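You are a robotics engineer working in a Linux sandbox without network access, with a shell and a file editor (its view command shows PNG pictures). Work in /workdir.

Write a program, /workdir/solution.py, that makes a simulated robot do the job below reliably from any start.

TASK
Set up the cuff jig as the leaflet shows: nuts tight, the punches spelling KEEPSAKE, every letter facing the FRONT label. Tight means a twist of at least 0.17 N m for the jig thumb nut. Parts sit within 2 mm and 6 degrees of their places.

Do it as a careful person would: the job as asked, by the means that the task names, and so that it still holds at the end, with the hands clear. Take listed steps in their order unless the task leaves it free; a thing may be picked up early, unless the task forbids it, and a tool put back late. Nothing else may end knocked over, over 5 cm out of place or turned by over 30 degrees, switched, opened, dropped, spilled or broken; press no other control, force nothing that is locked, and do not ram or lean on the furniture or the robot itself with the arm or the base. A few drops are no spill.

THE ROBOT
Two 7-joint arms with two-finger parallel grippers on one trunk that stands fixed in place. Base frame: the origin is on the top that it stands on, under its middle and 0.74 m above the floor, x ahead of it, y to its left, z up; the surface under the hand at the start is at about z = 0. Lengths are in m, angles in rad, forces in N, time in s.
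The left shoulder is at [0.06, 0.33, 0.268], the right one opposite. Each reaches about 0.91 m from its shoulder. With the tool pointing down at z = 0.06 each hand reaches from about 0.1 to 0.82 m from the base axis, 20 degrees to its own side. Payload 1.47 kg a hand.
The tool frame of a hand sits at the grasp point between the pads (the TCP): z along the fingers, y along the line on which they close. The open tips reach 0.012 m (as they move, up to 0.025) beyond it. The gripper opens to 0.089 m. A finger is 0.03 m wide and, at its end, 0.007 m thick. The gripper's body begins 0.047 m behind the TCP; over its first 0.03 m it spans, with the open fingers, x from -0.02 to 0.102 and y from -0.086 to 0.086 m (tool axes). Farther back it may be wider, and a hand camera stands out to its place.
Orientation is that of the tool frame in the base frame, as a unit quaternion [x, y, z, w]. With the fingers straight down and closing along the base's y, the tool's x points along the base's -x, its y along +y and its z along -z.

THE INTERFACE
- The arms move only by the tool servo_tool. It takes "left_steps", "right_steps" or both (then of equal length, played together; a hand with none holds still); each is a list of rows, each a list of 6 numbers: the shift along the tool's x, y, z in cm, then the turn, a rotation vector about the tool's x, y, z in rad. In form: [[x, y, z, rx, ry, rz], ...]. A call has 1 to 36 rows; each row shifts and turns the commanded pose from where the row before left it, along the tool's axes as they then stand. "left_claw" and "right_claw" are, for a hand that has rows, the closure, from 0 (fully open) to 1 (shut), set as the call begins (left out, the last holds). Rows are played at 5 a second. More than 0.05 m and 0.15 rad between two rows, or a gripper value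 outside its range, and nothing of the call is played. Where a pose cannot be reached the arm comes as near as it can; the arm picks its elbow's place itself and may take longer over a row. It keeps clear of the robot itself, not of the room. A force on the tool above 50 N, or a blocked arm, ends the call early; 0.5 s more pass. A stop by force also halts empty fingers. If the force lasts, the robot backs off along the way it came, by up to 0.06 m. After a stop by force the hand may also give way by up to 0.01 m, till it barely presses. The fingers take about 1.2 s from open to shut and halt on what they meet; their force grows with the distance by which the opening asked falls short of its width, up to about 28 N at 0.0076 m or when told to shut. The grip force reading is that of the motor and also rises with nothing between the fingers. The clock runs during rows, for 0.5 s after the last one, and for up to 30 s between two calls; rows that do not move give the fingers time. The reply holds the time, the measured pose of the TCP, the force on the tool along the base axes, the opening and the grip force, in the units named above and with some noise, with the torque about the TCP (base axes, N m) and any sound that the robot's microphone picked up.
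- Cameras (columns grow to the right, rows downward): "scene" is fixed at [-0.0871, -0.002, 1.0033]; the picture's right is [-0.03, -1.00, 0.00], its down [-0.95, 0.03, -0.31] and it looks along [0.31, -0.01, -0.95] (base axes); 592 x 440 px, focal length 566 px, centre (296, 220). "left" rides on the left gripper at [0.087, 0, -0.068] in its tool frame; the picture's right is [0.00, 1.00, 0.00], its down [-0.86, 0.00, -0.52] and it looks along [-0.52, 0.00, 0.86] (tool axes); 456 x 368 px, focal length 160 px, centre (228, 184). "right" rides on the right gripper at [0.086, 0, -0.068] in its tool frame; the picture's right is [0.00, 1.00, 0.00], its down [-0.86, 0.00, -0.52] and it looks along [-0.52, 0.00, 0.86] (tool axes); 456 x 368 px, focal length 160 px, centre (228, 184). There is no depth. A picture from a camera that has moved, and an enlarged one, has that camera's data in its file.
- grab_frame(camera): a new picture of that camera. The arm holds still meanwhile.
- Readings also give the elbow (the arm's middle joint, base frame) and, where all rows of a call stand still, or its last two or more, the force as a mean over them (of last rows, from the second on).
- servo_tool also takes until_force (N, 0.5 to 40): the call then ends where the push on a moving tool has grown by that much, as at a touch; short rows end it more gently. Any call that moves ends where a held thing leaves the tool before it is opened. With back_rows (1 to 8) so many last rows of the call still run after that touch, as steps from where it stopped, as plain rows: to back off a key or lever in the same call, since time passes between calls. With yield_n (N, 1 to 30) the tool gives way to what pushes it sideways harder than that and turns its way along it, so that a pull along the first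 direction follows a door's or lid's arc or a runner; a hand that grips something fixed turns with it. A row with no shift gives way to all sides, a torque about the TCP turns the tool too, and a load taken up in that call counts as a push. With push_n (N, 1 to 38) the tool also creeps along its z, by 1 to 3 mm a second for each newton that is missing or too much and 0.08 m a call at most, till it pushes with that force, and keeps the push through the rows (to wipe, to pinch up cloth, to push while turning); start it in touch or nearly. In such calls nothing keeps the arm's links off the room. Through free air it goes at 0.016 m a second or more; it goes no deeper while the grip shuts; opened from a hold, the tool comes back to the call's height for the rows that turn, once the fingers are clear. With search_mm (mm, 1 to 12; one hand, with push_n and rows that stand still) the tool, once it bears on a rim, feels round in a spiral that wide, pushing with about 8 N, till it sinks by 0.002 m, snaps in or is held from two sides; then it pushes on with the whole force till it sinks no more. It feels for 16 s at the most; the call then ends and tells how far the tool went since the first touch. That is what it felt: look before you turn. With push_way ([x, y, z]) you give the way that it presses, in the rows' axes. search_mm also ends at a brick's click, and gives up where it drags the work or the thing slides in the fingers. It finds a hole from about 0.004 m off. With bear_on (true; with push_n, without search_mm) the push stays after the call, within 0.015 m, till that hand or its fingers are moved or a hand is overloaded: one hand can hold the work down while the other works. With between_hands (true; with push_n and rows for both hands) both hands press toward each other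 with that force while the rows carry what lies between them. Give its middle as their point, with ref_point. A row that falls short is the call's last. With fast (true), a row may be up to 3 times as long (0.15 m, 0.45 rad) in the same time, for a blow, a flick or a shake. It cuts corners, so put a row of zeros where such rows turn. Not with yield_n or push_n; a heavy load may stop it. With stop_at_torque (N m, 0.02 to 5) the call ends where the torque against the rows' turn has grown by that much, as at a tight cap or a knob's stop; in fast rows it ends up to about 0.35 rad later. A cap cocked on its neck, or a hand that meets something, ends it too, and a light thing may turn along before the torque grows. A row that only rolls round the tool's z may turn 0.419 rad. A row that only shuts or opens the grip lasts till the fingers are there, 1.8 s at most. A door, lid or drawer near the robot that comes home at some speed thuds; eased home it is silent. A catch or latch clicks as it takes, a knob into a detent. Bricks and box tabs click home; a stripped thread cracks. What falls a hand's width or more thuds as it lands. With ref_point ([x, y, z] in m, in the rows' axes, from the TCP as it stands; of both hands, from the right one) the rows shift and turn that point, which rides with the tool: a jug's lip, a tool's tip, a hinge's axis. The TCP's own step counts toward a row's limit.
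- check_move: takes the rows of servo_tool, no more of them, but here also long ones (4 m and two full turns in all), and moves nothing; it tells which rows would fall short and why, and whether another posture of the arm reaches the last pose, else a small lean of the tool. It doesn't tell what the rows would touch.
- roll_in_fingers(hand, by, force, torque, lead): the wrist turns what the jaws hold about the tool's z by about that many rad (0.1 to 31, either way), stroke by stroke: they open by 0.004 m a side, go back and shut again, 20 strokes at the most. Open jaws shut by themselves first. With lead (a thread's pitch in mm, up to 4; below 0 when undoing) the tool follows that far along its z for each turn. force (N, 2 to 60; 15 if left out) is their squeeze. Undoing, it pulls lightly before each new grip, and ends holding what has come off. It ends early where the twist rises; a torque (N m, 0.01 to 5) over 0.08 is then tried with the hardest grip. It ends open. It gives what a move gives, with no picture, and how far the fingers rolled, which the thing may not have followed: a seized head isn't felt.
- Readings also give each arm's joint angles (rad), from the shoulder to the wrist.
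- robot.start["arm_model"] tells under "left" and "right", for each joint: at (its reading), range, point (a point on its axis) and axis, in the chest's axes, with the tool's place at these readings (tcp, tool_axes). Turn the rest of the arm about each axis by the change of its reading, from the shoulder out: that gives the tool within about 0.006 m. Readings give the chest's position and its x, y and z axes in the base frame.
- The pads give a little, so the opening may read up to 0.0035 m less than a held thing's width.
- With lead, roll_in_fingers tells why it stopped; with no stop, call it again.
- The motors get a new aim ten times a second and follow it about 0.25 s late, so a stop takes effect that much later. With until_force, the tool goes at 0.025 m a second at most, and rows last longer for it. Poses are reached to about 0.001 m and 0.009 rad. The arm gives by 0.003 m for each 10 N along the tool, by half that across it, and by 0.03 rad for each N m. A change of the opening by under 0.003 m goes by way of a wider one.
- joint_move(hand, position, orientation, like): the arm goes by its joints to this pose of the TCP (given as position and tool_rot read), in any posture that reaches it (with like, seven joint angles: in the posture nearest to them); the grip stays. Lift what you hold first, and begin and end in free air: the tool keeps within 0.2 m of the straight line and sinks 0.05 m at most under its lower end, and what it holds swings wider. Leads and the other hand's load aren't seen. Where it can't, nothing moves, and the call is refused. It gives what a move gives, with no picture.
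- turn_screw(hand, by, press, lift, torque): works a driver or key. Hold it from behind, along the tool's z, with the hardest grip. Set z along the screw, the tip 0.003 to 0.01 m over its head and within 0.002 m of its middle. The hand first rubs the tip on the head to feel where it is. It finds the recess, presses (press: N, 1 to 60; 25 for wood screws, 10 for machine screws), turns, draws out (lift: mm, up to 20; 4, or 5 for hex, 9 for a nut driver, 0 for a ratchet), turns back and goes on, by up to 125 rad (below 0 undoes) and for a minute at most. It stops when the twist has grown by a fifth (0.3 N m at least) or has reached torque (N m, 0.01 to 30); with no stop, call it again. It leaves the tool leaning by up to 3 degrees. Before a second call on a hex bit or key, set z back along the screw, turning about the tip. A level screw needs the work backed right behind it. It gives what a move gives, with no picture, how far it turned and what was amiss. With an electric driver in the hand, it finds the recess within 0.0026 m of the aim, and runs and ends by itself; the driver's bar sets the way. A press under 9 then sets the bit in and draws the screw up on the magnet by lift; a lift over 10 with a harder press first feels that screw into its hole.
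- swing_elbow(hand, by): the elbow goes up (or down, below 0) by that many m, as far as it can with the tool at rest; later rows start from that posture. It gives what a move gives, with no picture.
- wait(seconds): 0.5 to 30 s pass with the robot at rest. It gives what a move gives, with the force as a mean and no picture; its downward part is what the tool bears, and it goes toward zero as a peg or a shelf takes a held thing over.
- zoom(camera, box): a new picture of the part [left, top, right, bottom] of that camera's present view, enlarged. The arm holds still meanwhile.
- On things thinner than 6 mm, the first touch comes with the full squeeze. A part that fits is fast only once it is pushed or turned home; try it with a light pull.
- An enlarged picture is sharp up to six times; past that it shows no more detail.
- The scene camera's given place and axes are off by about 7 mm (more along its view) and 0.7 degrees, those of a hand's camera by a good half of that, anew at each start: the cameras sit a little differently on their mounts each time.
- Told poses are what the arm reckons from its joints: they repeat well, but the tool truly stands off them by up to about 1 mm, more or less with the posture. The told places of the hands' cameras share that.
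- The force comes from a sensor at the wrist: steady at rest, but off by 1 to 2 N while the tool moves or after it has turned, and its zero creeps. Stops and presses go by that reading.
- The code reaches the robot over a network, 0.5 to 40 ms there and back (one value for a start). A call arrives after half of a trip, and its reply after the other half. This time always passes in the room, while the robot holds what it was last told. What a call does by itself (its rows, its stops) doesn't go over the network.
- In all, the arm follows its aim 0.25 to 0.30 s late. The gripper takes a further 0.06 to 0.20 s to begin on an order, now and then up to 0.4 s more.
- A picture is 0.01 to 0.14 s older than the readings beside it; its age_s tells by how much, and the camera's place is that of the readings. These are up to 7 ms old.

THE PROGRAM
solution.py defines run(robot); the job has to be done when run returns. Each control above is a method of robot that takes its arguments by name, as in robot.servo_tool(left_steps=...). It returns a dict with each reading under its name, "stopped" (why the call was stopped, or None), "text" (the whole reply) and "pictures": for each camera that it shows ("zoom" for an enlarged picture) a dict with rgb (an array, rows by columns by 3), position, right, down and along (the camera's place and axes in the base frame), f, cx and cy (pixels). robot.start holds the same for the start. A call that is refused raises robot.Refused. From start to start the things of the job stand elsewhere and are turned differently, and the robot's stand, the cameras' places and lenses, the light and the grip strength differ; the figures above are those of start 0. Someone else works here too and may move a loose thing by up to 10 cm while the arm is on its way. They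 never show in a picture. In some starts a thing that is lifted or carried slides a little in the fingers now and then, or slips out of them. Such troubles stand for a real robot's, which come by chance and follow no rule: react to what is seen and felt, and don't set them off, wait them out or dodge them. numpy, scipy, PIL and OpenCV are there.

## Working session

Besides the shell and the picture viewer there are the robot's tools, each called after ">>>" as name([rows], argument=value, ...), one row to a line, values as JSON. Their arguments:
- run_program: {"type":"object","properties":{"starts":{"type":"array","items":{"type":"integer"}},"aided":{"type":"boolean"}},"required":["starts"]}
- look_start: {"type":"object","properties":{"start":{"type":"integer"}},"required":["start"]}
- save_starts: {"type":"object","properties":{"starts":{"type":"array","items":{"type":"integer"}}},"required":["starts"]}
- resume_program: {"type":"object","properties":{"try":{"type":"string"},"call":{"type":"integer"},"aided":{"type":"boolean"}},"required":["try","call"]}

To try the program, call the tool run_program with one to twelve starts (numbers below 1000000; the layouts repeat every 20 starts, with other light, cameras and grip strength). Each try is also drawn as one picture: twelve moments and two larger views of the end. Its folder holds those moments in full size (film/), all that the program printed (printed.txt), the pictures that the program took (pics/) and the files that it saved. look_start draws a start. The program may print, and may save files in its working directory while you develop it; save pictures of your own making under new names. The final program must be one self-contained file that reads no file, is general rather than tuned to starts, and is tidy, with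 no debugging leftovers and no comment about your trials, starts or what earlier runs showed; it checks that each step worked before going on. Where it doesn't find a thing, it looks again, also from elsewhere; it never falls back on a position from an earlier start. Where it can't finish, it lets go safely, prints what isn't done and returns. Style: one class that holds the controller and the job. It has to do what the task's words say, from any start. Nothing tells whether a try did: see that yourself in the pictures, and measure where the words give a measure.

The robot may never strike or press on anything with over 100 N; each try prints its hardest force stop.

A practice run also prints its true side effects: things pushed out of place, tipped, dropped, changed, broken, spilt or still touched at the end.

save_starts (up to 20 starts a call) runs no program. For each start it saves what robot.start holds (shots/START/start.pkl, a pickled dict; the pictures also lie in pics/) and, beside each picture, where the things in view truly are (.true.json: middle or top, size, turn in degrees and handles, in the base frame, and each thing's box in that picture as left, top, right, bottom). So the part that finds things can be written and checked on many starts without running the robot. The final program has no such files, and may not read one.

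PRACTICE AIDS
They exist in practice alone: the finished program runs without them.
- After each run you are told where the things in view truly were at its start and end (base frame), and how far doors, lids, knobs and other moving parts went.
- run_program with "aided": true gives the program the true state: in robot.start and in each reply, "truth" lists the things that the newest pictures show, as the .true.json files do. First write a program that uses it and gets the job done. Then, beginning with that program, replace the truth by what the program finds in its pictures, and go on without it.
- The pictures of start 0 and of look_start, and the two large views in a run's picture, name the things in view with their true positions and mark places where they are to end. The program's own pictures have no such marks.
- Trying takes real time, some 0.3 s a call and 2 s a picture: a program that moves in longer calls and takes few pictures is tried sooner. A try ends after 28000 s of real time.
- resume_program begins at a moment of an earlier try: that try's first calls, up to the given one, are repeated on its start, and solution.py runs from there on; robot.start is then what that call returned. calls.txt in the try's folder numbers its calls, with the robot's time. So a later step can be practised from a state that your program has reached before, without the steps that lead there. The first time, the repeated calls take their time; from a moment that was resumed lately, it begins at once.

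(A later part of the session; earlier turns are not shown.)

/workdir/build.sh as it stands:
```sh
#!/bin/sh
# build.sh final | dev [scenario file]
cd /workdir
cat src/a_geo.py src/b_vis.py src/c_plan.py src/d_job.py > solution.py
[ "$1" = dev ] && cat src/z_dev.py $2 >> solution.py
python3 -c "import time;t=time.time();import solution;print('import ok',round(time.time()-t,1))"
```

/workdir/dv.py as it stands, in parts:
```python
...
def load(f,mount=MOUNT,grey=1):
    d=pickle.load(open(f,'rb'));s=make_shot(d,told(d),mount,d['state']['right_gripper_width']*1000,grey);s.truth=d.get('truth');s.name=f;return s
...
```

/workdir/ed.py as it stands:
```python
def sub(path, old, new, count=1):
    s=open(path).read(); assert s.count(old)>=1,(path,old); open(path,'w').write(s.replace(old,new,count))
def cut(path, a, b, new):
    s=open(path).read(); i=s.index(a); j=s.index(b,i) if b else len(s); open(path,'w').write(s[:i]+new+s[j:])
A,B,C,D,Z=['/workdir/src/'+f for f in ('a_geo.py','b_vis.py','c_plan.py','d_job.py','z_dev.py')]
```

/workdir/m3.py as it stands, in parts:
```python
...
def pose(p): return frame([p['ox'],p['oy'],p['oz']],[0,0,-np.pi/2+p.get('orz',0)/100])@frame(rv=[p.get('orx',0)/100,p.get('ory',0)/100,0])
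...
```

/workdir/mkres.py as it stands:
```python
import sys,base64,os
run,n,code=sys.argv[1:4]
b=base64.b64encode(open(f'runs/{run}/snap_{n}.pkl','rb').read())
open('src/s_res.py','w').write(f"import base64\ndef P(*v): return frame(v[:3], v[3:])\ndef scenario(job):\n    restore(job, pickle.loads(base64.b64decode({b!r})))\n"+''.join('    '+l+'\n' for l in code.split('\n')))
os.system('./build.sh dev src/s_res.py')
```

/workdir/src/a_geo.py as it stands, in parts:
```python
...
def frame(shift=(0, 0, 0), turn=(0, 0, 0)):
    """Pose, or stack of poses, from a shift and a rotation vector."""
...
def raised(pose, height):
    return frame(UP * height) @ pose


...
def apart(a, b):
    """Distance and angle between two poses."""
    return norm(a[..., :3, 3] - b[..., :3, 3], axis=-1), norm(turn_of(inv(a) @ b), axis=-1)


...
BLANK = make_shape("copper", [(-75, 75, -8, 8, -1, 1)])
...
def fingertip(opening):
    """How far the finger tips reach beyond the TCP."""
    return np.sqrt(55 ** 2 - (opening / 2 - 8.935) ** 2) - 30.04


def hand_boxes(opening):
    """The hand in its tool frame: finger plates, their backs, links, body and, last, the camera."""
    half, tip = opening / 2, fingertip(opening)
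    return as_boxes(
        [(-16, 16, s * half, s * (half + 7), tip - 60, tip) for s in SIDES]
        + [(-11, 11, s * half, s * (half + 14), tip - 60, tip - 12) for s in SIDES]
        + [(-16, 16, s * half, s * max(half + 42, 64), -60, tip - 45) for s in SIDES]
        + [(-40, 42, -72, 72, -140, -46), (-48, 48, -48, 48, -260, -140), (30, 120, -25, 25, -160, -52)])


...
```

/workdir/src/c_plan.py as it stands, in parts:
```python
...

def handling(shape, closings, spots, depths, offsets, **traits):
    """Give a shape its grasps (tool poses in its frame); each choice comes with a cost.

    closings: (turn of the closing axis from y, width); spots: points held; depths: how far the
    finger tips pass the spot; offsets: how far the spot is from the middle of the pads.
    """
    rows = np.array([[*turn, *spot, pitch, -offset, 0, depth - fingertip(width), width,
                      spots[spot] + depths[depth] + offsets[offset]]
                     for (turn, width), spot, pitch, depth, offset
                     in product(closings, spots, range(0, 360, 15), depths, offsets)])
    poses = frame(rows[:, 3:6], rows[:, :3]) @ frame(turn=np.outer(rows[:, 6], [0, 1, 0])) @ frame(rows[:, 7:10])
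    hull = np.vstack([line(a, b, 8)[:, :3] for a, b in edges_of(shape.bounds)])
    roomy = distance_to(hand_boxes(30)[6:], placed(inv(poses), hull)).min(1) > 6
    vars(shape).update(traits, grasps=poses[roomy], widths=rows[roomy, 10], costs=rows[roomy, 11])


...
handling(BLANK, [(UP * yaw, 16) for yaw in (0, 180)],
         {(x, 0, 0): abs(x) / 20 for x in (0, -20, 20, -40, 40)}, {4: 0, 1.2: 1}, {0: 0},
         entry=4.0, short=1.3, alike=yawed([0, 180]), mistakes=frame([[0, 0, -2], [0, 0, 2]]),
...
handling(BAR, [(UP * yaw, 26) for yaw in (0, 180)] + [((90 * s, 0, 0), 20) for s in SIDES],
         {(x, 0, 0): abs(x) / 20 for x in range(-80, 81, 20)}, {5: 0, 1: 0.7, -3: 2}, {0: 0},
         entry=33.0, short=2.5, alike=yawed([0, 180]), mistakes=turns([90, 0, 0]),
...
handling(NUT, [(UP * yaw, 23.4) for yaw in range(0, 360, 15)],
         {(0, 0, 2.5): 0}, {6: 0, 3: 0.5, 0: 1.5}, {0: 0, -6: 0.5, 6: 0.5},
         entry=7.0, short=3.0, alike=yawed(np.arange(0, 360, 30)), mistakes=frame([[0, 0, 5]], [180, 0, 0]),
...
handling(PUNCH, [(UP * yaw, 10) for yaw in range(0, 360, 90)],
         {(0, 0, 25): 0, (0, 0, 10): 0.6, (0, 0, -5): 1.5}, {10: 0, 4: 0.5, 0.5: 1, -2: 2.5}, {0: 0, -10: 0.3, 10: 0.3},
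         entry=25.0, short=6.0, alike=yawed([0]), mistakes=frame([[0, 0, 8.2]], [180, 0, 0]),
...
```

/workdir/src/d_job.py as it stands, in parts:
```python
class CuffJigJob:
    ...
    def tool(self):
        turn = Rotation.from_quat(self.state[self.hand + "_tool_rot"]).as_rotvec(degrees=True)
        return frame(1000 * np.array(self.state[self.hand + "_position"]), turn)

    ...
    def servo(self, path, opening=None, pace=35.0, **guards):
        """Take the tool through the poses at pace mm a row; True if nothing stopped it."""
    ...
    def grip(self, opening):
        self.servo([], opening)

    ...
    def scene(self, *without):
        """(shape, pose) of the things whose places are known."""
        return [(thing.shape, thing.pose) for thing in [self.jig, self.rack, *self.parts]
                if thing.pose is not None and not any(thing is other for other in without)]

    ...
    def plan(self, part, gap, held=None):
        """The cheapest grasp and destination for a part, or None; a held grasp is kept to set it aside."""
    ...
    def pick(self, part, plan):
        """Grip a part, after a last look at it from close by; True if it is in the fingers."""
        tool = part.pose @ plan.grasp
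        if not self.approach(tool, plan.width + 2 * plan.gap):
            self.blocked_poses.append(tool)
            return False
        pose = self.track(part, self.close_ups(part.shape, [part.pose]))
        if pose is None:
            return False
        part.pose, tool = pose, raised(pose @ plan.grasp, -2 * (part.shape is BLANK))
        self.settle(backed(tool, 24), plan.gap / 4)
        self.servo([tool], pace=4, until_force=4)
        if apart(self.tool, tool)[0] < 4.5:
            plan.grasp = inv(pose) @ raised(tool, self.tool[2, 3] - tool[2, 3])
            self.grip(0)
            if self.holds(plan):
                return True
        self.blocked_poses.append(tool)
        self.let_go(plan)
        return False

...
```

>>> resume_program(try="008_start0", call=91, aided=true)

```text
start 0: the program ran to its end; ended at 234 s after 34 calls; force stops 0; side effects: none; picture: runs/009_start0/film.png
truly, at the start (base frame, m): copper cuff blank middle [0.335, -0.12, 0.021], turned -90.0 degrees; blue guide bar middle [0.315, -0.356, 0.018], turned -71.0 degrees; cuff punch middle [0.26, 0.113, 0.047], turned -90.0 degrees; cuff punch middle [0.2, 0.147, 0.047], turned -90.0 degrees; cuff punch middle [0.26, 0.045, 0.047], turned -90.0 degrees; cuff punch middle [0.2, 0.079, 0.047], turned -90.0 degrees; cuff punch middle [0.26, 0.147, 0.047], turned -90.0 degrees; cuff punch middle [0.2, 0.113, 0.047], turned -90.0 degrees; cuff punch middle [0.2, 0.045, 0.047], turned -90.0 degrees; cuff punch middle [0.26, 0.079, 0.047], turned -90.0 degrees; jig thumb nut middle [0.235, -0.29, 0.015], turned -90.0 degrees; jig thumb nut middle [0.235, -0.355, 0.015], turned -90.0 degrees; cuff jig leaflet middle [0.542, -0.069, 0.133],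 turned -89.0 degrees; grey work board middle [0.275, -0.12, 0.015], turned -90.0 degrees; cuff jig middle [0.2, -0.12, 0.042], turned -90.0 degrees
truly, at the end (base frame, m): copper cuff blank middle [0.294, -0.115, 0.009], turned -91.0 degrees; blue guide bar middle [0.315, -0.356, 0.018], turned -71.0 degrees; cuff punch middle [0.26, 0.113, 0.047], turned -90.0 degrees; cuff punch middle [0.2, 0.147, 0.047], turned -90.0 degrees; cuff punch middle [0.26, 0.045, 0.047], turned -90.0 degrees; cuff punch middle [0.2, 0.079, 0.047], turned -90.0 degrees; cuff punch middle [0.26, 0.147, 0.047], turned -90.0 degrees; cuff punch middle [0.2, 0.113, 0.047], turned -90.0 degrees; cuff punch middle [0.2, 0.045, 0.047], turned -90.0 degrees; cuff punch middle [0.26, 0.079, 0.047], turned -90.0 degrees; jig thumb nut middle [0.235, -0.29, 0.015], turned -90.0 degrees; jig thumb nut middle [0.235, -0.355, 0.015], turned -90.0 degrees; grey work board middle [0.275, -0.12, 0.015], turned -90.0 degrees; cuff jig middle [0.2, -0.12, 0.042], turned -90.0 degrees; cuff jig leaflet middle [0.542, -0.069, 0.133], turned -89.0 degrees
```

```bash
cd /workdir; grep -v zoom runs/009_start0/log.txt | cut -c1-250
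```

```text
   plan_drag blank -> [2]   cpu 0.2
     . 1 joint r t 185.3 [ 254.  -117.    81.2 -132.2   -0.3    0. ] w 88.8 F [0.2, -0.3, 0.4]  
     . 2 servo r t 187.3 [ 254.1 -116.9   81.2 -132.1   -0.3    0. ] w 0.0 F [0.1, -0.3, 0.0]  
     . 3 servo r t 188.0 [ 254.  -117.7   66.5 -132.5    0.1    0. ] w 0.0 F [0.0, -0.5, 0.2]  
     . 4 servo r t 190.7 [ 254.5 -117.1   34.2 -132.5    0.3   -0. ] w 0.0 F [-0.2, -0.1, 1.1] T [-0.02, 0.0, -0.01] q [0.81, -0.157, 0.023, 2.896, 0.009, 0.4, -0.003] stopped in row 10 (right hand): the force on the tool changed by as much as was as
     . 5 servo r t 193.7 [ 288.9 -117.2   34.1 -132.4    0.1    0. ] w 0.0 F [-2.8, -0.2, 6.0]  
     . 6 servo r t 194.8 [ 289.  -117.7   67.8 -132.5    0.3   -0. ] w 0.0 F [-0.1, 0.1, 0.0]  
   drag blank -> None   cpu 0.3
     . 7 servo r t 196.8 [ 289.2 -117.4   67.4 -132.5    0.3   -0. ] w 88.8 F [0.0, 0.2, 0.1]  
>> locate blank call 7
     . 8 servo r t 197.5 [ 289.7 -117.9   80.9 -132.5    0.3   -0. ] w 88.8 F [-0.1, -0.1, -0.3]  
     . 9 joint r t 200.7 [ 254.3 -115.8  144.7  107.7   -0.2   -0.1] w 88.8 F [0.3, 0.2, 0.0]  
     . 11 joint r t 203.8 [ 254.  -115.7  144.1 -131.9    0.1    0. ] w 88.8 F [0.3, 0.0, 0.0]  
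     . 13 joint r t 207.0 [ 254.  -115.8  144.6  -11.9    0.1    0.1] w 88.8 F [0.9, 0.9, -0.4]  
   recognise blank -> [ 288.  -115.4    9.2   -0.1   -0.1  -90.5] [0.84, 0.85, 0.85, 0.85, 0.85] ERR [ 0.  -0.4  0.2] tilt 0/0.1 cpu 0.3
>> mount blank call 14
   plan blank -> ('grasp', array([   0. ,   -0. ,   23.8, -180. ,    0. ,    0. ]), 'jig', array([ 0.,  0., 28.,  0.,  0.,  0.]))   cpu 0.2
     . 15 joint r t 214.7 [ 287.6 -115.4   81.4   89.5    0.2    0.2] w 88.8 F [0.2, 0.2, -0.2]  
     . 16 servo r t 216.5 [ 287.7 -115.4   81.4   89.5    0.2    0.2] w 25.3 F [0.4, 0.2, -0.2]  
     . 17 servo r t 217.2 [ 288.2 -115.5   64.3   89.5   -0.2   -0.2] w 25.3 F [0.5, 0.4, 0.1]  
   track blank -> [ 288.3 -114.6    9.2   -0.1   -0.1  -90.3] [0.95] ERR [0.3 0.4 0.2] tilt 0/0.1 cpu 0.1
     . 20 servo r t 218.1 [ 288.6 -113.9   55.4   89.5    0.3   -0.2] w 25.3 F [0.3, 0.1, 0.0]  
   settle -> None  [ 0.3  0.7  0.4 -0.3 -0.2 -0.2] cpu 0.0
     . 21 servo r t 220.3 [ 288.1 -115.4   33.    89.9    0.     0.2] w 25.3 F [-0.3, 0.2, 0.5] T [0.0, -0.04, -0.02] q [0.665, -0.073, 0.094, 2.808, 0.019, 0.408, 2.311] stopped in row 7 (right hand): the force on the tool changed by as much as was 
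     . 22 servo r t 221.8 [ 288.8 -115.1   34.3   89.9    0.     0.2] w 0.0 F [-0.5, -0.5, 3.0]  
     . 23 servo r t 223.0 [ 289.1 -114.7   34.5   89.9   -0.2    0. ] w 24.8 F [-0.6, -0.3, 3.5]  
     . 24 servo r t 224.1 [ 288.2 -115.6   68.3   89.9    0.     0.2] w 24.8 F [-0.1, 0.0, -0.1]  
   pick blank -> False   cpu 0.2
     . 25 servo r t 225.7 [ 288.4 -115.5   68.3   89.9    0.     0.2] w 88.8 F [-0.1, -0.1, -0.2]  
>> locate blank call 25
     . 26 servo r t 226.5 [ 288.  -115.9   76.7   89.9   -0.2    0. ] w 88.8 F [0.0, -0.1, -0.1]  
     . 27 joint r t 227.5 [ 288.2 -114.8  144.2  103.4    0.     0. ] w 88.8 F [0.1, -0.1, -0.4]  
     . 29 joint r t 230.7 [ 288.4 -114.4  144.4 -136.8   -0.     0.1] w 88.8 F [-0.2, 0.0, 0.3]  
     . 31 joint r t 233.8 [ 288.4 -114.5  144.2  -16.6    0.1    0.1] w 88.8 F [0.8, 0.9, -0.1]  
   recognise blank -> [ 293.6 -115.2    9.7    0.1    0.1  -91.4] [0.77, 0.77, 0.77, 0.77, 0.77] ERR [-0.4 -0.2  0.7] tilt 0/0.1 cpu 0.3
   seated blank -> False  [ -4.8  94.  -26.6   0.    0.1  -1.5] cpu 0.0
END 233.8 [('blank', np.False_), ('guide bar', False), ('left nut', False), ('right nut', False), ('punch 1 (K)', False), ('punch 2 (E)', False), ('punch 3 (E)', False), ('punch 4 (P)', False), ('punch 5 (S)', False), ('punch 6 (A)', False), ('punch 
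```

```bash
cd /workdir && python3 - <<'EOF'
from ed import *
sub(D,'''        self.servo([tool], pace=4, until_force=4)
        if apart(self.tool, tool)[0] < 4.5:
            plan.grasp = inv(pose) @ raised(tool, self.tool[2, 3] - tool[2, 3])
            self.grip(0)
''','''        touched = not self.servo([tool], pace=4, until_force=4)
        if apart(self.tool, tool)[0] < 4.5:
            # A flat blank is only caught if the finger tips stay pressed on what it lies on.
            press = {"push_n": 7} if part.shape is BLANK and (touched or pose[2, 3] < self.floor + 4) else {}
            if press:
                self.servo([self.tool] * 5, **press)
            plan.grasp = inv(pose) @ raised(tool, self.tool[2, 3] - tool[2, 3])
            self.servo([self.tool] * 4, 0, **press)
''')
EOF
python3 mkres.py 008_start0 67 'job.blank.pose=P(254,-115.7,9.6,0,0,89.4)
for i in range(4):
    p=job.plan(job.blank,4.5) or job.plan(job.blank,2)
    if not p: job.drag(job.blank)
    elif job.pick(job.blank,p):
        job.servo([raised(job.tool,15),frame([10,0,15])@job.tool,frame([10,0,3])@job.tool],pace=8); job.let_go(p)
    job.grip(89); job.locate(job.blank)
job.mount(job.blank)'
```

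```text
import ok 1.3
```

>>> resume_program(try="008_start0", call=91, aided=true)

```text
start 0: the program ran to its end; ended at 321 s after 95 calls; force stops 0; side effects: none; picture: runs/010_start0/film.png
truly, at the start (base frame, m): copper cuff blank middle [0.335, -0.12, 0.021], turned -90.0 degrees; blue guide bar middle [0.315, -0.356, 0.018], turned -71.0 degrees; cuff punch middle [0.26, 0.113, 0.047], turned -90.0 degrees; cuff punch middle [0.2, 0.147, 0.047], turned -90.0 degrees; cuff punch middle [0.26, 0.045, 0.047], turned -90.0 degrees; cuff punch middle [0.2, 0.079, 0.047], turned -90.0 degrees; cuff punch middle [0.26, 0.147, 0.047], turned -90.0 degrees; cuff punch middle [0.2, 0.113, 0.047], turned -90.0 degrees; cuff punch middle [0.2, 0.045, 0.047], turned -90.0 degrees; cuff punch middle [0.26, 0.079, 0.047], turned -90.0 degrees; jig thumb nut middle [0.235, -0.29, 0.015], turned -90.0 degrees; jig thumb nut middle [0.235, -0.355, 0.015], turned -90.0 degrees; cuff jig leaflet middle [0.542, -0.069, 0.133], turned -89.0 degrees; grey work board middle [0.275, -0.12, 0.015], turned -90.0 degrees; cuff jig middle [0.2, -0.12, 0.042], turned -90.0 degrees
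truly, at the end (base frame, m): copper cuff blank middle [0.306, -0.114, 0.009], turned -91.0 degrees; blue guide bar middle [0.315, -0.356, 0.018], turned -71.0 degrees; cuff punch middle [0.26, 0.113, 0.047], turned -90.0 degrees; cuff punch middle [0.2, 0.147, 0.047], turned -90.0 degrees; cuff punch middle [0.26, 0.045, 0.047], turned -90.0 degrees; cuff punch middle [0.2, 0.079, 0.047], turned -90.0 degrees; cuff punch middle [0.26, 0.147, 0.047], turned -90.0 degrees; cuff punch middle [0.2, 0.113, 0.047], turned -90.0 degrees; cuff punch middle [0.2, 0.045, 0.047], turned -90.0 degrees; cuff punch middle [0.26, 0.079, 0.047], turned -90.0 degrees; jig thumb nut middle [0.235, -0.29, 0.015], turned -90.0 degrees; jig thumb nut middle [0.235, -0.355, 0.015], turned -90.0 degrees; grey work board middle [0.275, -0.12, 0.015], turned -90.0 degrees; cuff jig middle [0.2, -0.12, 0.042], turned -90.0 degrees; cuff jig leaflet middle [0.542, -0.069, 0.133], turned -89.0 degrees
```

```bash
cd /workdir; grep -v -E "zoom|joint|w 88" runs/010_start0/log.txt | cut -c1-130
```

```text
   plan blank -> None   cpu 0.1
   plan blank -> ('grasp', array([   0. ,   -0. ,   23.8, -180. ,    0. ,    0. ]), 'jig', array([ 0.,  0., 28.,  0.,  0.,  0.])) 
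     . 2 servo r t 186.4 [ 254.1 -115.9   81.4  -90.8    0.1   -0.1] w 20.0 F [0.3, 0.0, 0.2]  
     . 3 servo r t 187.1 [ 254.  -115.7   65.5  -90.3   -0.    -0.2] w 20.0 F [0.5, 0.1, 0.3]  
   track blank -> [ 253.9 -115.8    9.6    0.    -0.    89. ] [0.94] ERR [-0.1  0.2  0.6] tilt 0/0.0 cpu 0.0
     . 6 servo r t 188.0 [ 253.7 -115.5   55.5  -91.1    0.     0.2] w 20.0 F [0.6, 0.2, 0.3]  
   settle -> None  [-0.2  0.3  0.2 -0.  -0.2 -0.2] cpu 0.0
     . 7 servo r t 189.6 [ 253.8 -115.3   43.3  -91.1    0.     0.2] w 20.0 F [-0.1, 0.1, 0.0] T [-0.01, -0.02, -0.02] q [0.799, -
     . 8 servo r t 190.4 [ 253.7 -115.5   43.2  -91.1    0.     0.2] w 20.0 F [0.0, -0.1, 0.0]  
     . 9 servo r t 191.5 [ 253.1 -116.2   78.2  -91.1    0.1    0.2] w 20.0 F [-0.2, -0.1, -0.4]  
   pick blank -> False   cpu 0.1
>> locate blank call 10
   recognise blank -> [ 253.9 -115.9    9.7    0.1    0.1  -90.6] [0.76, 0.76, 0.76, 0.76, 0.76] ERR [-0.1  0.1  0.7] tilt 0/0.2 c
   plan blank -> None   cpu 0.1
   plan blank -> ('grasp', array([   0. ,   -0. ,   23.8, -180. ,    0. ,    0. ]), 'jig', array([ 0.,  0., 28.,  0.,  0.,  0.])) 
     . 19 servo r t 213.6 [ 254.1 -115.8  105.1   89.5   -0.    -0.2] w 20.3 F [0.2, 0.1, -0.2]  
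     . 20 servo r t 214.5 [ 253.4 -116.4   65.3   89.    -0.2    0.1] w 20.3 F [0.1, 0.0, -0.1]  
   track blank -> [ 254.  -115.7    9.6    0.1    0.1  -90.8] [0.93] ERR [-0.   0.3  0.6] tilt 0/0.2 cpu 0.0
     . 23 servo r t 215.4 [ 253.8 -115.6   55.6   89.4   -0.4    0.1] w 20.3 F [0.1, -0.1, -0.3]  
   settle -> None  [-0.2  0.1  0.2  0.2  0.1  0.2] cpu 0.0
     . 24 servo r t 217.6 [ 254.3 -115.2   33.3   89.4   -0.3    0. ] w 20.3 F [-0.2, 0.1, 1.2] T [-0.05, 0.0, 0.01] q [0.77, -0.1
     . 25 servo r t 219.2 [ 254.4 -115.1   33.2   89.4   -0.2    0. ] w 20.3 F [-1.7, -1.3, 6.3]  
     . 26 servo r t 221.5 [ 255.6 -114.2   33.8   89.4   -0.2   -0.3] w 0.0 F [-0.3, -0.4, 7.8]  
     . 27 servo r t 223.1 [ 255.2 -114.2   34.9   89.4   -0.1   -0.2] w 19.5 F [-0.7, 0.1, 2.7]  
     . 28 servo r t 224.2 [ 253.4 -116.3   65.8   89.4   -0.1   -0.1] w 20.0 F [-0.2, 0.2, -0.1]  
   pick blank -> False   cpu 0.2
>> locate blank call 29
   recognise blank -> [ 266.7 -114.9    9.3    0.     0.   -90.9] [0.74, 0.74, 0.74, 0.74, 0.74] ERR [-0.3  0.1  0.3] tilt 0/0.0 c
   plan blank -> ('grasp', array([   0. ,   -0. ,   23.8, -180. ,    0. ,    0. ]), 'jig', array([ 0.,  0., 28.,  0.,  0.,  0.])) 
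     . 38 servo r t 243.4 [ 266.4 -114.8   83.7   89.4    0.     0.2] w 24.8 F [0.0, 0.1, -0.2]  
     . 39 servo r t 244.1 [ 267.  -115.1   65.3   88.9    0.1    0.2] w 24.8 F [-0.1, 0.2, -0.1]  
   track blank -> [ 266.7 -114.7    9.3    0.     0.   -90.9] [0.95] ERR [-0.3  0.3  0.3] tilt 0/0.0 cpu 0.0
     . 42 servo r t 245.0 [ 266.7 -114.3   55.1   88.9   -0.    -0.3] w 24.8 F [-0.2, 0.2, 0.0]  
   settle -> None  [ 0.   0.4  0.  -0.  -0.3 -0.2] cpu 0.0
     . 43 servo r t 247.2 [ 266.8 -114.7   33.1   89.4   -0.    -0.3] w 25.3 F [0.0, -0.3, 1.0] T [0.02, 0.05, -0.01] q [0.726, -0
     . 44 servo r t 248.7 [ 267.1 -114.7   33.    89.4   -0.    -0.2] w 25.3 F [-1.6, -2.0, 6.1]  
     . 45 servo r t 250.9 [ 267.7 -114.3   34.2   89.4   -0.1   -0.1] w 0.0 F [-0.3, -0.5, 7.7]  
     . 46 servo r t 252.5 [ 267.5 -114.3   34.7   89.4    0.     0. ] w 24.8 F [-0.7, 0.0, 2.6]  
     . 47 servo r t 253.6 [ 265.9 -115.8   66.1   89.4    0.     0. ] w 24.8 F [0.0, 0.1, 0.0]  
   pick blank -> False   cpu 0.2
>> locate blank call 48
   recognise blank -> [ 280.3 -114.9    9.5    0.1    0.1  -91.3] [0.81, 0.81, 0.81, 0.81, 0.81] ERR [-0.7  0.1  0.5] tilt 0/0.2 c
   plan blank -> ('grasp', array([   0. ,   -0. ,   23.8, -180. ,    0. ,    0. ]), 'jig', array([ 0.,  0., 28.,  0.,  0.,  0.])) 
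     . 57 servo r t 272.5 [ 279.9 -115.2   81.2   88.7    0.     0. ] w 25.3 F [0.2, -0.3, -0.2]  
     . 58 servo r t 273.3 [ 281.1 -114.4   65.4   88.5   -0.3    0.3] w 25.3 F [0.4, -0.4, -0.4]  
   track blank -> [ 280.1 -114.8    9.5    0.1    0.1  -91.1] [0.89] ERR [-0.9  0.2  0.5] tilt 0/0.2 cpu 0.0
     . 61 servo r t 274.1 [ 279.4 -115.1   55.8   89.2   -0.2   -0.2] w 25.3 F [0.3, -0.2, -0.1]  
   settle -> None  [-0.7 -0.3  0.5 -0.  -0.2  0.3] cpu 0.0
     . 62 servo r t 276.4 [ 280.8 -114.9   33.2   88.7   -0.2   -0.1] w 25.3 F [-0.1, 0.1, 0.9] T [-0.04, 0.01, 0.01] q [0.695, -0
     . 63 servo r t 277.9 [ 281.  -114.8   33.1   88.7   -0.1   -0.1] w 25.3 F [-1.2, -1.6, 6.2]  
     . 64 servo r t 280.0 [ 281.2 -114.5   34.1   88.7   -0.2   -0.3] w 0.0 F [-0.7, -0.5, 7.0]  
     . 65 servo r t 281.6 [ 281.  -114.4   34.9   88.8   -0.1   -0.1] w 24.8 F [-0.7, 0.4, 2.4]  
     . 66 servo r t 282.8 [ 280.2 -115.1   66.4   88.8   -0.1   -0.2] w 24.8 F [0.2, 0.2, 0.1]  
   pick blank -> False   cpu 0.1
>> locate blank call 67
   recognise blank -> [ 291.3 -114.9    9.4    0.1    0.1  -91.6] [0.81, 0.81, 0.81, 0.81, 0.81] ERR [-0.7  0.1  0.4] tilt 0/0.1 c
>> mount blank call 74
   plan blank -> ('grasp', array([ -0. ,   0. ,  23.8,   0. , 180. ,   0. ]), 'jig', array([  0.,   0.,  28.,   0.,   0., 180.])) 
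     . 76 servo r t 298.0 [ 291.2 -114.5   77.   -91.6    0.2   -0.1] w 24.3 F [0.1, -0.1, -0.2]  
     . 77 servo r t 298.7 [ 290.9 -115.6   64.9  -91.6    0.1    0.1] w 24.3 F [-0.3, -0.2, 0.0]  
   track blank -> [ 291.2 -114.9    9.4    0.1    0.1  -91.8] [0.95] ERR [-0.8  0.1  0.4] tilt 0/0.1 cpu 0.0
     . 80 servo r t 299.6 [ 291.5 -115.2   55.5  -91.6    0.1    0.2] w 24.3 F [0.2, 0.1, 0.2]  
   settle -> None  [ 0.3 -0.2  0.4 -0.  -0.2  0.2] cpu 0.0
     . 81 servo r t 301.8 [ 290.9 -115.3   33.1  -91.6   -0.    -0.3] w 24.3 F [-0.5, 0.1, 0.7] T [-0.06, 0.02, -0.01] q [0.703, -
     . 82 servo r t 303.4 [ 291.4 -115.2   33.   -91.8   -0.    -0.2] w 24.3 F [-0.7, -2.1, 5.4]  
     . 83 servo r t 305.3 [ 292.6 -113.9   34.   -91.6    0.1    0.1] w 0.0 F [-0.7, -0.5, 7.4]  
     . 84 servo r t 306.9 [ 292.4 -114.    34.9  -91.6   -0.    -0.2] w 24.8 F [-0.9, 0.5, 1.8]  
     . 85 servo r t 308.0 [ 291.3 -115.3   66.3  -91.6   -0.    -0.2] w 24.8 F [0.0, -0.1, -0.4]  
   pick blank -> False   cpu 0.1
>> locate blank call 86
   recognise blank -> [ 305.9 -114.5    9.2    0.     0.   -91. ] [0.8, 0.8, 0.8, 0.8, 0.8] ERR [-0.1 -0.5  0.2] tilt 0/0.0 cpu 0.
   seated blank -> False  [ -5.5 106.3 -27.2   0.    0.   -1. ] cpu 0.0
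END 320.6 [('blank', np.False_), ('guide bar', False), ('left nut', False), ('right nut', False), ('punch 1 (K)', False), ('punch 
```

```bash
cd /workdir && python3 - <<'EOF'
from ed import *
sub(A,"s * (half + 14), tip - 60, tip - 12)","s * (half + 14.5), tip - 60, tip - 7)")
EOF
grep -o '"name": "copper[^}]*' shots/0/pics/*scene.true.json | head -1; python3 - <<'EOF'
import json,glob
print([t for t in json.load(open(glob.glob('/workdir/shots/0/pics/*scene.true.json')[0])) if 'copper' in str(t)])
EOF
python3 mkres.py 008_start0 67 'job.blank.pose=P(254,-115.7,9.6,0,0,89.4)
job.drag(job.blank); job.grip(89); job.locate(job.blank)
for push,ask,pitch in ((7,14.5,0),(18,14,0),(7,14,20),(18,12,0)):
    b=job.blank.pose; T=downward(b[:3,3],turn_of(b)[2],pitch)@frame([15*(pitch>0),0,-25])
    if pitch and placed(T,[[-15,0,25]])[0,2]>placed(T,[[15,0,25]])[0,2]: T=T@frame([-30,0,0])
    log("TRY",push,ask,pitch)
    job.approach(T,21); job.settle(raised(T,10)); job.servo([raised(T,-4)],pace=3,until_force=4)
    job.servo([job.tool]*6,push_n=push); job.servo([job.tool]*4,ask,push_n=push)
    job.photograph(placed(job.tool,[[15,0,25]]),14)
    job.servo([raised(job.tool,12)],pace=4); job.photograph(placed(job.tool,[[15,0,25]]),34)
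    log([t["centre"] for t in job.robot.truth if "copper" in t["name"]])
    if job.opening>15: job.grip(0); job.grip(0)
    job.servo([raised(job.tool,-8)],pace=4); job.grip(25); job.servo([raised(job.tool,35)])
    job.grip(89); job.locate(job.blank)'
```

```text
"name": "copper cuff blank", "centre": [0.335, -0.12, 0.021], "size": [0.15, 0.016, 0.002], "yaw": -90.0, "tilt": 0, "foot_top_z": [0.02, 0.022], "box": [315, 162, 395, 172]
[]
import ok 1.0
```

>>> resume_program(try="008_start0", call=91, aided=true)

```text
start 0: the program ran to its end; ended at 335 s after 109 calls; force stops 0; side effects: none; picture: runs/011_start0/film.png
truly, at the start (base frame, m): copper cuff blank middle [0.335, -0.12, 0.021], turned -90.0 degrees; blue guide bar middle [0.315, -0.356, 0.018], turned -71.0 degrees; cuff punch middle [0.26, 0.113, 0.047], turned -90.0 degrees; cuff punch middle [0.2, 0.147, 0.047], turned -90.0 degrees; cuff punch middle [0.26, 0.045, 0.047], turned -90.0 degrees; cuff punch middle [0.2, 0.079, 0.047], turned -90.0 degrees; cuff punch middle [0.26, 0.147, 0.047], turned -90.0 degrees; cuff punch middle [0.2, 0.113, 0.047], turned -90.0 degrees; cuff punch middle [0.2, 0.045, 0.047], turned -90.0 degrees; cuff punch middle [0.26, 0.079, 0.047], turned -90.0 degrees; jig thumb nut middle [0.235, -0.29, 0.015], turned -90.0 degrees; jig thumb nut middle [0.235, -0.355, 0.015], turned -90.0 degrees; cuff jig leaflet middle [0.542, -0.069, 0.133], turned -89.0 degrees; grey work board middle [0.275, -0.12, 0.015], turned -90.0 degrees; cuff jig middle [0.2, -0.12, 0.042], turned -90.0 degrees
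truly, at the end (base frame, m): copper cuff blank middle [0.301, -0.112, 0.009], turned -91.0 degrees; blue guide bar middle [0.315, -0.356, 0.018], turned -71.0 degrees; cuff punch middle [0.26, 0.113, 0.047], turned -90.0 degrees; cuff punch middle [0.2, 0.147, 0.047], turned -90.0 degrees; cuff punch middle [0.26, 0.045, 0.047], turned -90.0 degrees; cuff punch middle [0.2, 0.079, 0.047], turned -90.0 degrees; cuff punch middle [0.26, 0.147, 0.047], turned -90.0 degrees; cuff punch middle [0.2, 0.113, 0.047], turned -90.0 degrees; cuff punch middle [0.2, 0.045, 0.047], turned -90.0 degrees; cuff punch middle [0.26, 0.079, 0.047], turned -90.0 degrees; jig thumb nut middle [0.235, -0.29, 0.015], turned -90.0 degrees; jig thumb nut middle [0.235, -0.355, 0.015], turned -90.0 degrees; grey work board middle [0.275, -0.12, 0.015], turned -90.0 degrees; cuff jig middle [0.2, -0.12, 0.042], turned -90.0 degrees; cuff jig leaflet middle [0.542, -0.069, 0.133], turned -89.0 degrees
```

```bash
cd /workdir; sed -n '/TRY/,$p' runs/011_start0/log.txt | grep -v -E "zoom|joint|w 88|settle|locate" | cut -c1-110
```

```text
TRY 7 14.5 0
     . 16 servo r t 212.4 [ 289.  -113.6   81.2  -90.6   -0.1   -0.1] w 21.1 F [0.3, 0.3, -0.3]  
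     . 17 servo r t 213.2 [ 289.9 -114.2   66.6  -90.8   -0.1   -0.1] w 21.1 F [0.5, 0.1, -0.2]  
     . 18 servo r t 214.1 [ 290.4 -114.    44.2  -90.2   -0.1   -0.1] w 21.1 F [0.3, 0.0, -0.1]  
     . 19 servo r t 214.9 [ 289.7 -113.7   43.8  -90.6    0.3    0.3] w 21.1 F [0.4, 0.4, -0.1]  
     . 20 servo r t 215.6 [ 289.  -113.8   43.8  -90.6   -0.2   -0.2] w 21.1 F [0.5, 0.1, -0.3]  
     . 21 servo r t 216.4 [ 290.2 -114.    45.   -90.6    0.1    0.1] w 21.1 F [0.6, 0.5, 0.1]  
     . 22 servo r t 218.2 [ 289.5 -113.5   33.2  -90.6    0.2   -0. ] w 21.1 F [0.0, 0.2, 0.6] T [0.02, 0.0, 0
     . 23 servo r t 219.9 [ 289.6 -113.5   33.2  -90.6   -0.     0. ] w 21.1 F [-1.8, -1.4, 6.2]  
     . 24 servo r t 221.7 [ 290.5 -113.1   34.1  -90.6    0.2    0.5] w 14.7 F [0.4, -0.1, 6.5]  
     . 26 servo r t 223.1 [ 289.  -114.3   42.9  -90.5    0.2   -0. ] w 14.4 F [-0.1, 0.2, 0.0]  
[[0.292, -0.114, 0.009]]
     . 28 servo r t 224.3 [ 289.3 -113.8   35.   -90.5    0.2   -0. ] w 14.4 F [0.0, 0.0, 0.6]  
     . 29 servo r t 225.2 [ 289.3 -113.8   35.   -90.5    0.2   -0. ] w 24.3 F [0.0, -0.1, 0.1]  
     . 30 servo r t 226.1 [ 289.1 -113.8   69.9  -90.5    0.2   -0. ] w 24.3 F [-0.5, 0.0, 0.3]  
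   recognise blank -> [ 291.4 -113.7    9.1   -0.    -0.   -90.6] [0.77, 0.77, 0.77, 0.77, 0.77] ERR [-0.6  0.
TRY 18 14 0
     . 40 servo r t 244.2 [ 291.5 -113.3   70.6  -90.6   -0.1    0.1] w 20.3 F [0.1, -0.3, -0.3]  
     . 41 servo r t 245.0 [ 291.5 -114.5   66.1  -90.6   -0.2    0. ] w 20.3 F [0.0, -0.2, 0.0]  
     . 42 servo r t 245.9 [ 291.4 -113.2   43.9  -90.6    0.2   -0.1] w 20.3 F [0.1, -0.1, -0.1]  
     . 43 servo r t 246.7 [ 291.3 -113.3   44.   -90.6    0.3   -0. ] w 20.3 F [0.3, -0.2, -0.2]  
     . 44 servo r t 247.4 [ 291.2 -114.2   44.2  -90.6   -0.2    0. ] w 20.3 F [0.1, -0.1, 0.1]  
     . 45 servo r t 248.2 [ 291.2 -113.3   43.8  -90.2   -0.2    0. ] w 20.3 F [-0.1, -0.3, 0.0]  
     . 46 servo r t 249.9 [ 291.4 -114.    33.2  -90.6   -0.2    0. ] w 20.3 F [-0.3, -0.5, 0.9] T [0.01, 0.02
     . 47 servo r t 251.6 [ 291.9 -114.    33.   -90.6   -0.1   -0.2] w 21.6 F [-4.8, -5.2, 17.5]  
     . 48 servo r t 253.6 [ 294.6 -111.6   33.9  -90.6    0.     0.5] w 14.1 F [-0.9, -0.7, 3.0] T [0.01, 0.02
     . 50 servo r t 255.0 [ 294.3 -112.    45.2  -90.6    0.1    0.4] w 14.1 F [0.4, 0.1, 0.1]  
[[0.297, -0.112, 0.009]]
     . 52 servo r t 256.2 [ 294.5 -111.8   37.2  -90.6    0.1    0.4] w 14.1 F [0.0, 0.2, 0.3]  
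     . 53 servo r t 257.3 [ 294.4 -111.9   37.   -90.6    0.1    0.4] w 25.3 F [0.0, 0.1, 0.0]  
     . 54 servo r t 258.3 [ 295.2 -111.2   72.8  -90.6    0.2    0.6] w 25.3 F [0.2, 0.1, 0.3]  
   recognise blank -> [ 297.  -112.1    9.5   -0.    -0.   -90.3] [0.77, 0.77, 0.77, 0.77, 0.77] ERR [-0.  -0.
TRY 7 14 20
     . 63 servo r t 275.2 [ 297.  -106.6   79.   -90.4   20.1   -0.2] w 21.1 F [0.2, -0.3, 0.0]  
     . 64 servo r t 276.0 [ 296.4 -106.5   70.   -90.3   20.     0.2] w 21.1 F [0.0, -0.3, 0.0]  
     . 65 servo r t 276.9 [ 297.7 -106.3   48.6  -90.3   20.1    0.4] w 21.1 F [0.3, -0.2, 0.2]  
     . 66 servo r t 277.7 [ 296.6 -106.4   48.4  -90.4   20.1   -0.1] w 21.1 F [0.4, -0.1, 0.1]  
     . 67 servo r t 278.4 [ 297.4 -106.9   48.4  -90.4   19.6   -0.1] w 21.1 F [0.3, -0.2, 0.2]  
     . 68 servo r t 279.2 [ 297.  -107.    47.3  -90.5   20.1   -0.3] w 21.1 F [0.2, -0.2, 0.3]  
     . 69 servo r t 280.9 [ 297.1 -106.    37.1  -90.2   20.     0.2] w 21.1 F [-0.2, 0.0, 0.9] T [-0.03, 0.01
     . 70 servo r t 282.7 [ 297.3 -106.    37.   -90.2   20.     0.2] w 21.6 F [-1.5, -1.1, 5.0]  
     . 71 servo r t 284.4 [ 297.4 -104.9   36.8  -90.3   19.9   -0. ] w 16.0 F [-1.4, -1.2, 4.7]  
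     . 73 servo r t 285.8 [ 297.  -105.5   46.9  -90.3   20.    -0. ] w 16.0 F [-0.2, 0.3, -0.3]  
[[0.297, -0.112, 0.019]]
     . 75 servo r t 287.0 [ 297.2 -105.3   47.7  -90.3   20.    -0. ] w 16.0 F [-0.3, 0.1, -0.5]  
     . 76 servo r t 287.8 [ 297.2 -105.3   47.8  -90.3   20.    -0. ] w 16.0 F [-0.1, 0.0, -0.2]  
     . 77 servo r t 288.9 [ 297.  -105.8   39.8  -90.3   19.9   -0. ] w 16.0 F [-0.2, 0.1, -0.3]  
     . 78 servo r t 289.9 [ 297.  -105.7   39.9  -90.2   19.9    0.1] w 24.3 F [-0.2, 0.0, -0.1]  
     . 79 servo r t 290.8 [ 296.8 -105.9   74.   -90.2   19.9    0.1] w 24.3 F [0.0, 0.1, 0.0]  
   recognise blank -> [ 296.9 -112.5    9.4   -0.1   -0.1  -90.5] [0.73, 0.73, 0.73, 0.73, 0.73] ERR [-0.1 -0.
TRY 18 12 0
     . 88 servo r t 309.3 [ 296.7 -112.4   67.8  -90.6    0.     0.2] w 20.8 F [-0.3, 0.1, 0.0]  
     . 89 servo r t 310.0 [ 297.4 -112.5   66.6  -90.4   -0.    -0.3] w 20.8 F [0.0, 0.2, -0.6]  
     . 90 servo r t 311.0 [ 296.6 -112.4   44.3  -90.4   -0.2    0.1] w 20.8 F [-0.2, 0.2, -0.1]  
     . 91 servo r t 312.7 [ 297.3 -112.8   33.4  -90.6    0.2    0.1] w 20.8 F [-0.1, -0.2, 0.6] T [-0.02, 0.0
     . 92 servo r t 314.5 [ 297.7 -112.6   33.   -90.6   -0.    -0.2] w 22.1 F [-5.1, -5.8, 19.3]  
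     . 93 servo r t 316.2 [ 298.6 -111.8   33.3  -90.8    0.2    0.3] w 14.4 F [-2.2, -3.6, 17.2]  
     . 95 servo r t 317.6 [ 298.1 -112.    35.1  -90.8    0.2    0.6] w 11.5 F [-0.1, 0.1, 0.7] T [-0.03, 0.04
[[0.3, -0.112, 0.009]]
     . 97 servo r t 318.7 [ 299.5 -111.6   33.9  -91.     0.2    0.8] w 13.6 F [-3.8, -5.5, 18.0]  
     . 98 servo r t 320.7 [ 299.6 -111.3   35.   -91.     0.1    0.7] w 24.8 F [-0.2, -0.3, -0.3]  
     . 99 servo r t 321.7 [ 297.9 -112.2   61.3  -91.     0.1    0.7] w 24.8 F [-0.2, -0.4, -0.3]  
   recognise blank -> [ 301.1 -111.7    9.7    0.1    0.1  -90.7] [0.79, 0.79, 0.79, 0.79, 0.8] ERR [0.1 0.3 0
END 334.9 [('blank', False), ('guide bar', False), ('left nut', False), ('right nut', False), ('punch 1 (K)', 
```

```bash
cd /workdir && python3 - <<'EOF'
from ed import *
cut(C,'def handling(','    poses = frame(rows','''def pads(depths, offsets, pitches=range(0, 360, 15)):
    """Ways to lay the pads on a spot: their pitch, how far the tips pass it, how far off their middle it is."""
    return {(pitch, depth, offset): depths[depth] + offsets[offset]
            for pitch, depth, offset in product(pitches, depths, offsets)}


def handling(shape, closings, spots, ways, **traits):
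    """Give a shape its traits and its grasps, which are tool poses in its frame.

    A grasp combines a closing (turn of the closing axis from y, width), a spot and a way to lay
    the pads on it.  Spots and ways are dictionaries of their costs.
    """
    rows = np.array([[*turn, *spot, pitch, -offset, 0, depth - fingertip(width), width, spots[spot] + cost]
                     for (turn, width), spot, ((pitch, depth, offset), cost) in product(closings, spots, ways.items())])
''')
sub(C,' {4: 0, 1.2: 1}, {0: 0},','\n         pads({3: 0}, {0: 0}) | pads({1: 1}, {-15: 0, 15: 0}, (150, 160, 200, 210)),')
sub(C,'{5: 0, 1: 0.7, -3: 2}, {0: 0},','pads({5: 0, 1: 0.7, -3: 2}, {0: 0}),')
sub(C,'{6: 0, 3: 0.5, 0: 1.5}, {0: 0, -6: 0.5, 6: 0.5},','pads({6: 0, 3: 0.5, 0: 1.5}, {0: 0, -6: 0.5, 6: 0.5}),')
sub(C,' {10: 0, 4: 0.5, 0.5: 1, -2: 2.5}, {0: 0, -10: 0.3, 10: 0.3},','\n         pads({10: 0, 4: 0.5, 0.5: 1, -2: 2.5}, {0: 0, -10: 0.3, 10: 0.3}),')
sub(D,'"push_n": 7','"push_n": 5')
EOF
python3 mkres.py 008_start0 67 'job.blank.pose=P(254,-115.7,9.6,0,0,89.4)
for i in range(5):
    p=job.plan(job.blank,4.5) or job.plan(job.blank,2)
    if not p: job.drag(job.blank)
    elif job.pick(job.blank,p):
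        job.servo([raised(job.tool,15),frame([5,0,15])@job.tool,frame([5,0,3])@job.tool],pace=8); job.let_go(p)
    job.grip(89); job.locate(job.blank)
job.mount(job.blank)'
```

```text
import ok 0.9
```

>>> resume_program(try="008_start0", call=91, aided=true)

```text
start 0: the program ran to its end; ended at 365 s after 129 calls; force stops 0; side effects: none; picture: runs/012_start0/film.png
truly, at the start (base frame, m): copper cuff blank middle [0.335, -0.12, 0.021], turned -90.0 degrees; blue guide bar middle [0.315, -0.356, 0.018], turned -71.0 degrees; cuff punch middle [0.26, 0.113, 0.047], turned -90.0 degrees; cuff punch middle [0.2, 0.147, 0.047], turned -90.0 degrees; cuff punch middle [0.26, 0.045, 0.047], turned -90.0 degrees; cuff punch middle [0.2, 0.079, 0.047], turned -90.0 degrees; cuff punch middle [0.26, 0.147, 0.047], turned -90.0 degrees; cuff punch middle [0.2, 0.113, 0.047], turned -90.0 degrees; cuff punch middle [0.2, 0.045, 0.047], turned -90.0 degrees; cuff punch middle [0.26, 0.079, 0.047], turned -90.0 degrees; jig thumb nut middle [0.235, -0.29, 0.015], turned -90.0 degrees; jig thumb nut middle [0.235, -0.355, 0.015], turned -90.0 degrees; cuff jig leaflet middle [0.542, -0.069, 0.133], turned -89.0 degrees; grey work board middle [0.275, -0.12, 0.015], turned -90.0 degrees; cuff jig middle [0.2, -0.12, 0.042], turned -90.0 degrees
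truly, at the end (base frame, m): copper cuff blank middle [0.2, -0.119, 0.036], turned -90.0 degrees; blue guide bar middle [0.315, -0.356, 0.018], turned -71.0 degrees; cuff punch middle [0.26, 0.113, 0.047], turned -90.0 degrees; cuff punch middle [0.2, 0.147, 0.047], turned -90.0 degrees; cuff punch middle [0.26, 0.045, 0.047], turned -90.0 degrees; cuff punch middle [0.2, 0.079, 0.047], turned -90.0 degrees; cuff punch middle [0.26, 0.147, 0.047], turned -90.0 degrees; cuff punch middle [0.2, 0.113, 0.047], turned -90.0 degrees; cuff punch middle [0.2, 0.045, 0.047], turned -90.0 degrees; cuff punch middle [0.26, 0.079, 0.047], turned -90.0 degrees; jig thumb nut middle [0.235, -0.29, 0.015], turned -90.0 degrees; jig thumb nut middle [0.235, -0.355, 0.015], turned -90.0 degrees; cuff jig middle [0.2, -0.12, 0.042], turned -90.0 degrees; grey work board middle [0.275, -0.12, 0.015], turned -90.0 degrees; cuff jig leaflet middle [0.542, -0.069, 0.133], turned -89.0 degrees
```

```bash
cd /workdir; cat runs/012_start0/log.txt | grep -v -E "zoom|joint|w 88|settle|locate|w 2[0-9]" | cut -c1-150
```

```text
   plan blank -> None   cpu 0.1
   plan blank -> ('grasp', array([  20.,   -0.,   22., -180.,    0.,    0.]), 'jig', array([  0.,   0.,  28.,   0.,   0., 180.]))   cpu 0.1
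   track blank -> [ 254.1 -115.8    9.6    0.    -0.    89.3] [0.91] ERR [0.1 0.2 0.6] tilt 0/0.0 cpu 0.0
     . 9 servo r t 193.8 [254.7 -95.7  34.1 -90.8   0.1   0.1] w 0.0 F [-0.9, -0.7, 3.9]  
   pick blank -> False   cpu 0.1
   recognise blank -> [ 263.9 -115.6    9.6    0.1    0.1  -91.2] [0.81, 0.81, 0.81, 0.81, 0.81] ERR [-0.1 -0.6  0.6] tilt 0/0.1 cpu 0.2
   plan blank -> ('grasp', array([  5.9,   0. ,  27.6,   0. , 160. ,   0. ]), 'jig', array([ 0.,  0., 28.,  0.,  0.,  0.]))   cpu 0.1
   track blank -> [ 263.6 -115.9    9.5    0.1    0.1  -91.2] [0.92] ERR [-0.4 -0.9  0.5] tilt 0/0.1 cpu 0.0
     . 28 servo r t 222.2 [ 263.5 -122.    36.8  -91.4  -20.    -0. ] w 16.0 F [-1.0, -1.5, 6.7]  
   pick blank -> True   cpu 0.1
     . 29 servo r t 223.8 [ 268.  -123.4   37.7  -91.5  -20.1    0. ] w 16.0 F [-0.4, -0.1, -0.7]  
   recognise blank -> [ 268.5 -116.6    9.5   -0.    -0.   -91.5] [0.8, 0.8, 0.8, 0.8, 0.8] ERR [-0.5 -0.6  0.5] tilt 0/0.0 cpu 0.2
   plan blank -> ('grasp', array([  5.9,   0. ,  27.6,   0. , 160. ,   0. ]), 'jig', array([ 0.,  0., 28.,  0.,  0.,  0.]))   cpu 0.2
   track blank -> [ 268.2 -116.7    9.4   -0.    -0.   -91.7] [0.91] ERR [-0.8 -0.7  0.4] tilt 0/0.0 cpu 0.0
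     . 48 servo r t 251.9 [ 268.3 -122.6   36.9  -91.8  -20.    -0. ] w 16.0 F [-1.3, -1.5, 6.8]  
   pick blank -> True   cpu 0.1
     . 49 servo r t 253.4 [ 273.6 -123.    38.5  -91.9  -20.     0. ] w 16.0 F [0.0, 0.1, -0.3]  
   recognise blank -> [ 273.6 -117.     9.1   -0.    -0.   -91.6] [0.77, 0.77, 0.77, 0.77, 0.77] ERR [-0.4  0.   0.1] tilt 0/0.1 cpu 0.3
   plan blank -> ('grasp', array([  5.9,   0. ,  27.6,   0. , 160. ,   0. ]), 'jig', array([ 0.,  0., 28.,  0.,  0.,  0.]))   cpu 0.3
   track blank -> [ 273.5 -117.4    9.    -0.    -0.   -91.7] [0.91] ERR [-0.5 -0.4  0. ] tilt 0/0.1 cpu 0.0
     . 69 servo r t 283.3 [ 273.9 -122.9   36.9  -92.   -20.     0. ] w 16.0 F [-1.5, 0.1, 6.1]  
   pick blank -> True   cpu 0.1
     . 70 servo r t 284.9 [ 278.6 -123.4   38.7  -92.   -20.1   -0.1] w 16.0 F [0.0, 0.1, -0.6]  
   recognise blank -> [ 278.6 -117.5    9.4    0.     0.   -91.6] [0.75, 0.76, 0.75, 0.75, 0.75] ERR [-0.4 -0.5  0.4] tilt 0/0.0 cpu 0.3
   plan blank -> ('grasp', array([  5.9,   0. ,  27.6,   0. , 160. ,   0. ]), 'jig', array([ 0.,  0., 28.,  0.,  0.,  0.]))   cpu 0.2
   track blank -> [ 278.4 -117.5    9.4    0.     0.   -91.7] [0.92] ERR [-0.6 -0.5  0.4] tilt 0/0.0 cpu 0.0
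     . 89 servo r t 313.1 [ 278.9 -122.8   36.8  -91.7  -19.8    0.1] w 16.0 F [-1.0, 1.0, 3.1]  
   pick blank -> True   cpu 0.1
     . 90 servo r t 314.6 [ 283.8 -123.9   38.3  -91.8  -20.    -0. ] w 16.0 F [0.0, 0.2, -0.6]  
   recognise blank -> [ 283.6 -118.9    9.4   -0.1   -0.1  -91.9] [0.83, 0.83, 0.83, 0.83, 0.83] ERR [-0.4  0.1  0.4] tilt 0/0.1 cpu 0.2
>> mount blank call 100
   plan blank -> ('grasp', array([  5.9,   0. ,  27.6,   0. , 160. ,   0. ]), 'jig', array([ 0.,  0., 28.,  0.,  0.,  0.]))   cpu 0.2
   track blank -> [ 283.  -119.2    9.4   -0.1   -0.1  -91.8] [0.84] ERR [-1.  -0.2  0.4] tilt 0/0.1 cpu 0.0
     . 109 servo r t 342.2 [ 283.9 -124.7   36.8  -91.9  -19.9    0. ] w 16.0 F [-0.1, 0.2, 5.5]  
   pick blank -> True   cpu 0.1
     . 110 servo r t 342.9 [ 283.1 -125.6   42.4  -92.   -20.1   -0.1] w 16.0 F [0.1, -0.2, -0.2]  
     . 111 servo r t 345.7 [ 199.8 -126.2   80.5  -89.8  -20.2   -0. ] w 16.0 F [0.0, 0.0, -0.4]  
   carry blank -> None   cpu 0.0
   track jig -> [ 199.9 -120.3    8.4   -0.     0.   -89.9] [0.88] ERR [-0.1 -0.3 -0.1] tilt 0/0.0 cpu 0.1
   sight blank -> [ 199.9 -120.3   36.4   -0.     0.   -89.9]  slid [-0.1 -0.   0.5 -0.   0.  -0.1] ERR [-0.3 -0.6 -0.4] tilt 0/0.2 cpu 0.5
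     . 114 servo r t 347.1 [ 199.5 -125.9   72.6  -89.8  -19.8   -0.1] w 16.0 F [-0.1, 0.1, -0.6]  
   track jig -> [ 199.5 -120.2    8.5   -0.     0.   -90. ] [0.9] ERR [-0.5 -0.2 -0. ] tilt 0/0.0 cpu 0.1
   sight blank -> [ 199.5 -120.2   36.5   -0.     0.   -90. ]  slid [-0.  -0.   0.2 -0.  -0.1 -0.1] ERR [-0.6 -0.2 -0.4] tilt 0/0.2 cpu 0.5
     . 117 servo r t 350.2 [ 199.6 -125.5   63.9  -89.8  -19.8   -0.1] w 16.0 F [0.3, -0.3, 0.3] T [0.04, 0.04, -0.02] q [0.915, -0.188, 0.18, 2.754, 
   lower [ 199.6 -125.8   64.5  116.6  116.4  -20.4] -> -0.5846459506255215   cpu 0.0
   put blank -> True   cpu 1.2
   recognise blank -> [ 199.5 -119.5   36.2   -0.    -0.   -89.9] [0.81, 0.81, 0.81, 0.81, 0.81] ERR [-0.5 -0.5  0.2] tilt 0/0.0 cpu 0.3
   seated blank -> True  [-0.6 -0.1 -0.1  0.  -0.   0.1] cpu 0.0
   seated blank -> True  [-0.6 -0.1 -0.1  0.  -0.   0.1] cpu 0.0
END 364.9 [('guide bar', False), ('left nut', False), ('right nut', False), ('punch 1 (K)', False), ('punch 2 (E)', False), ('punch 3 (E)', False), ('
```

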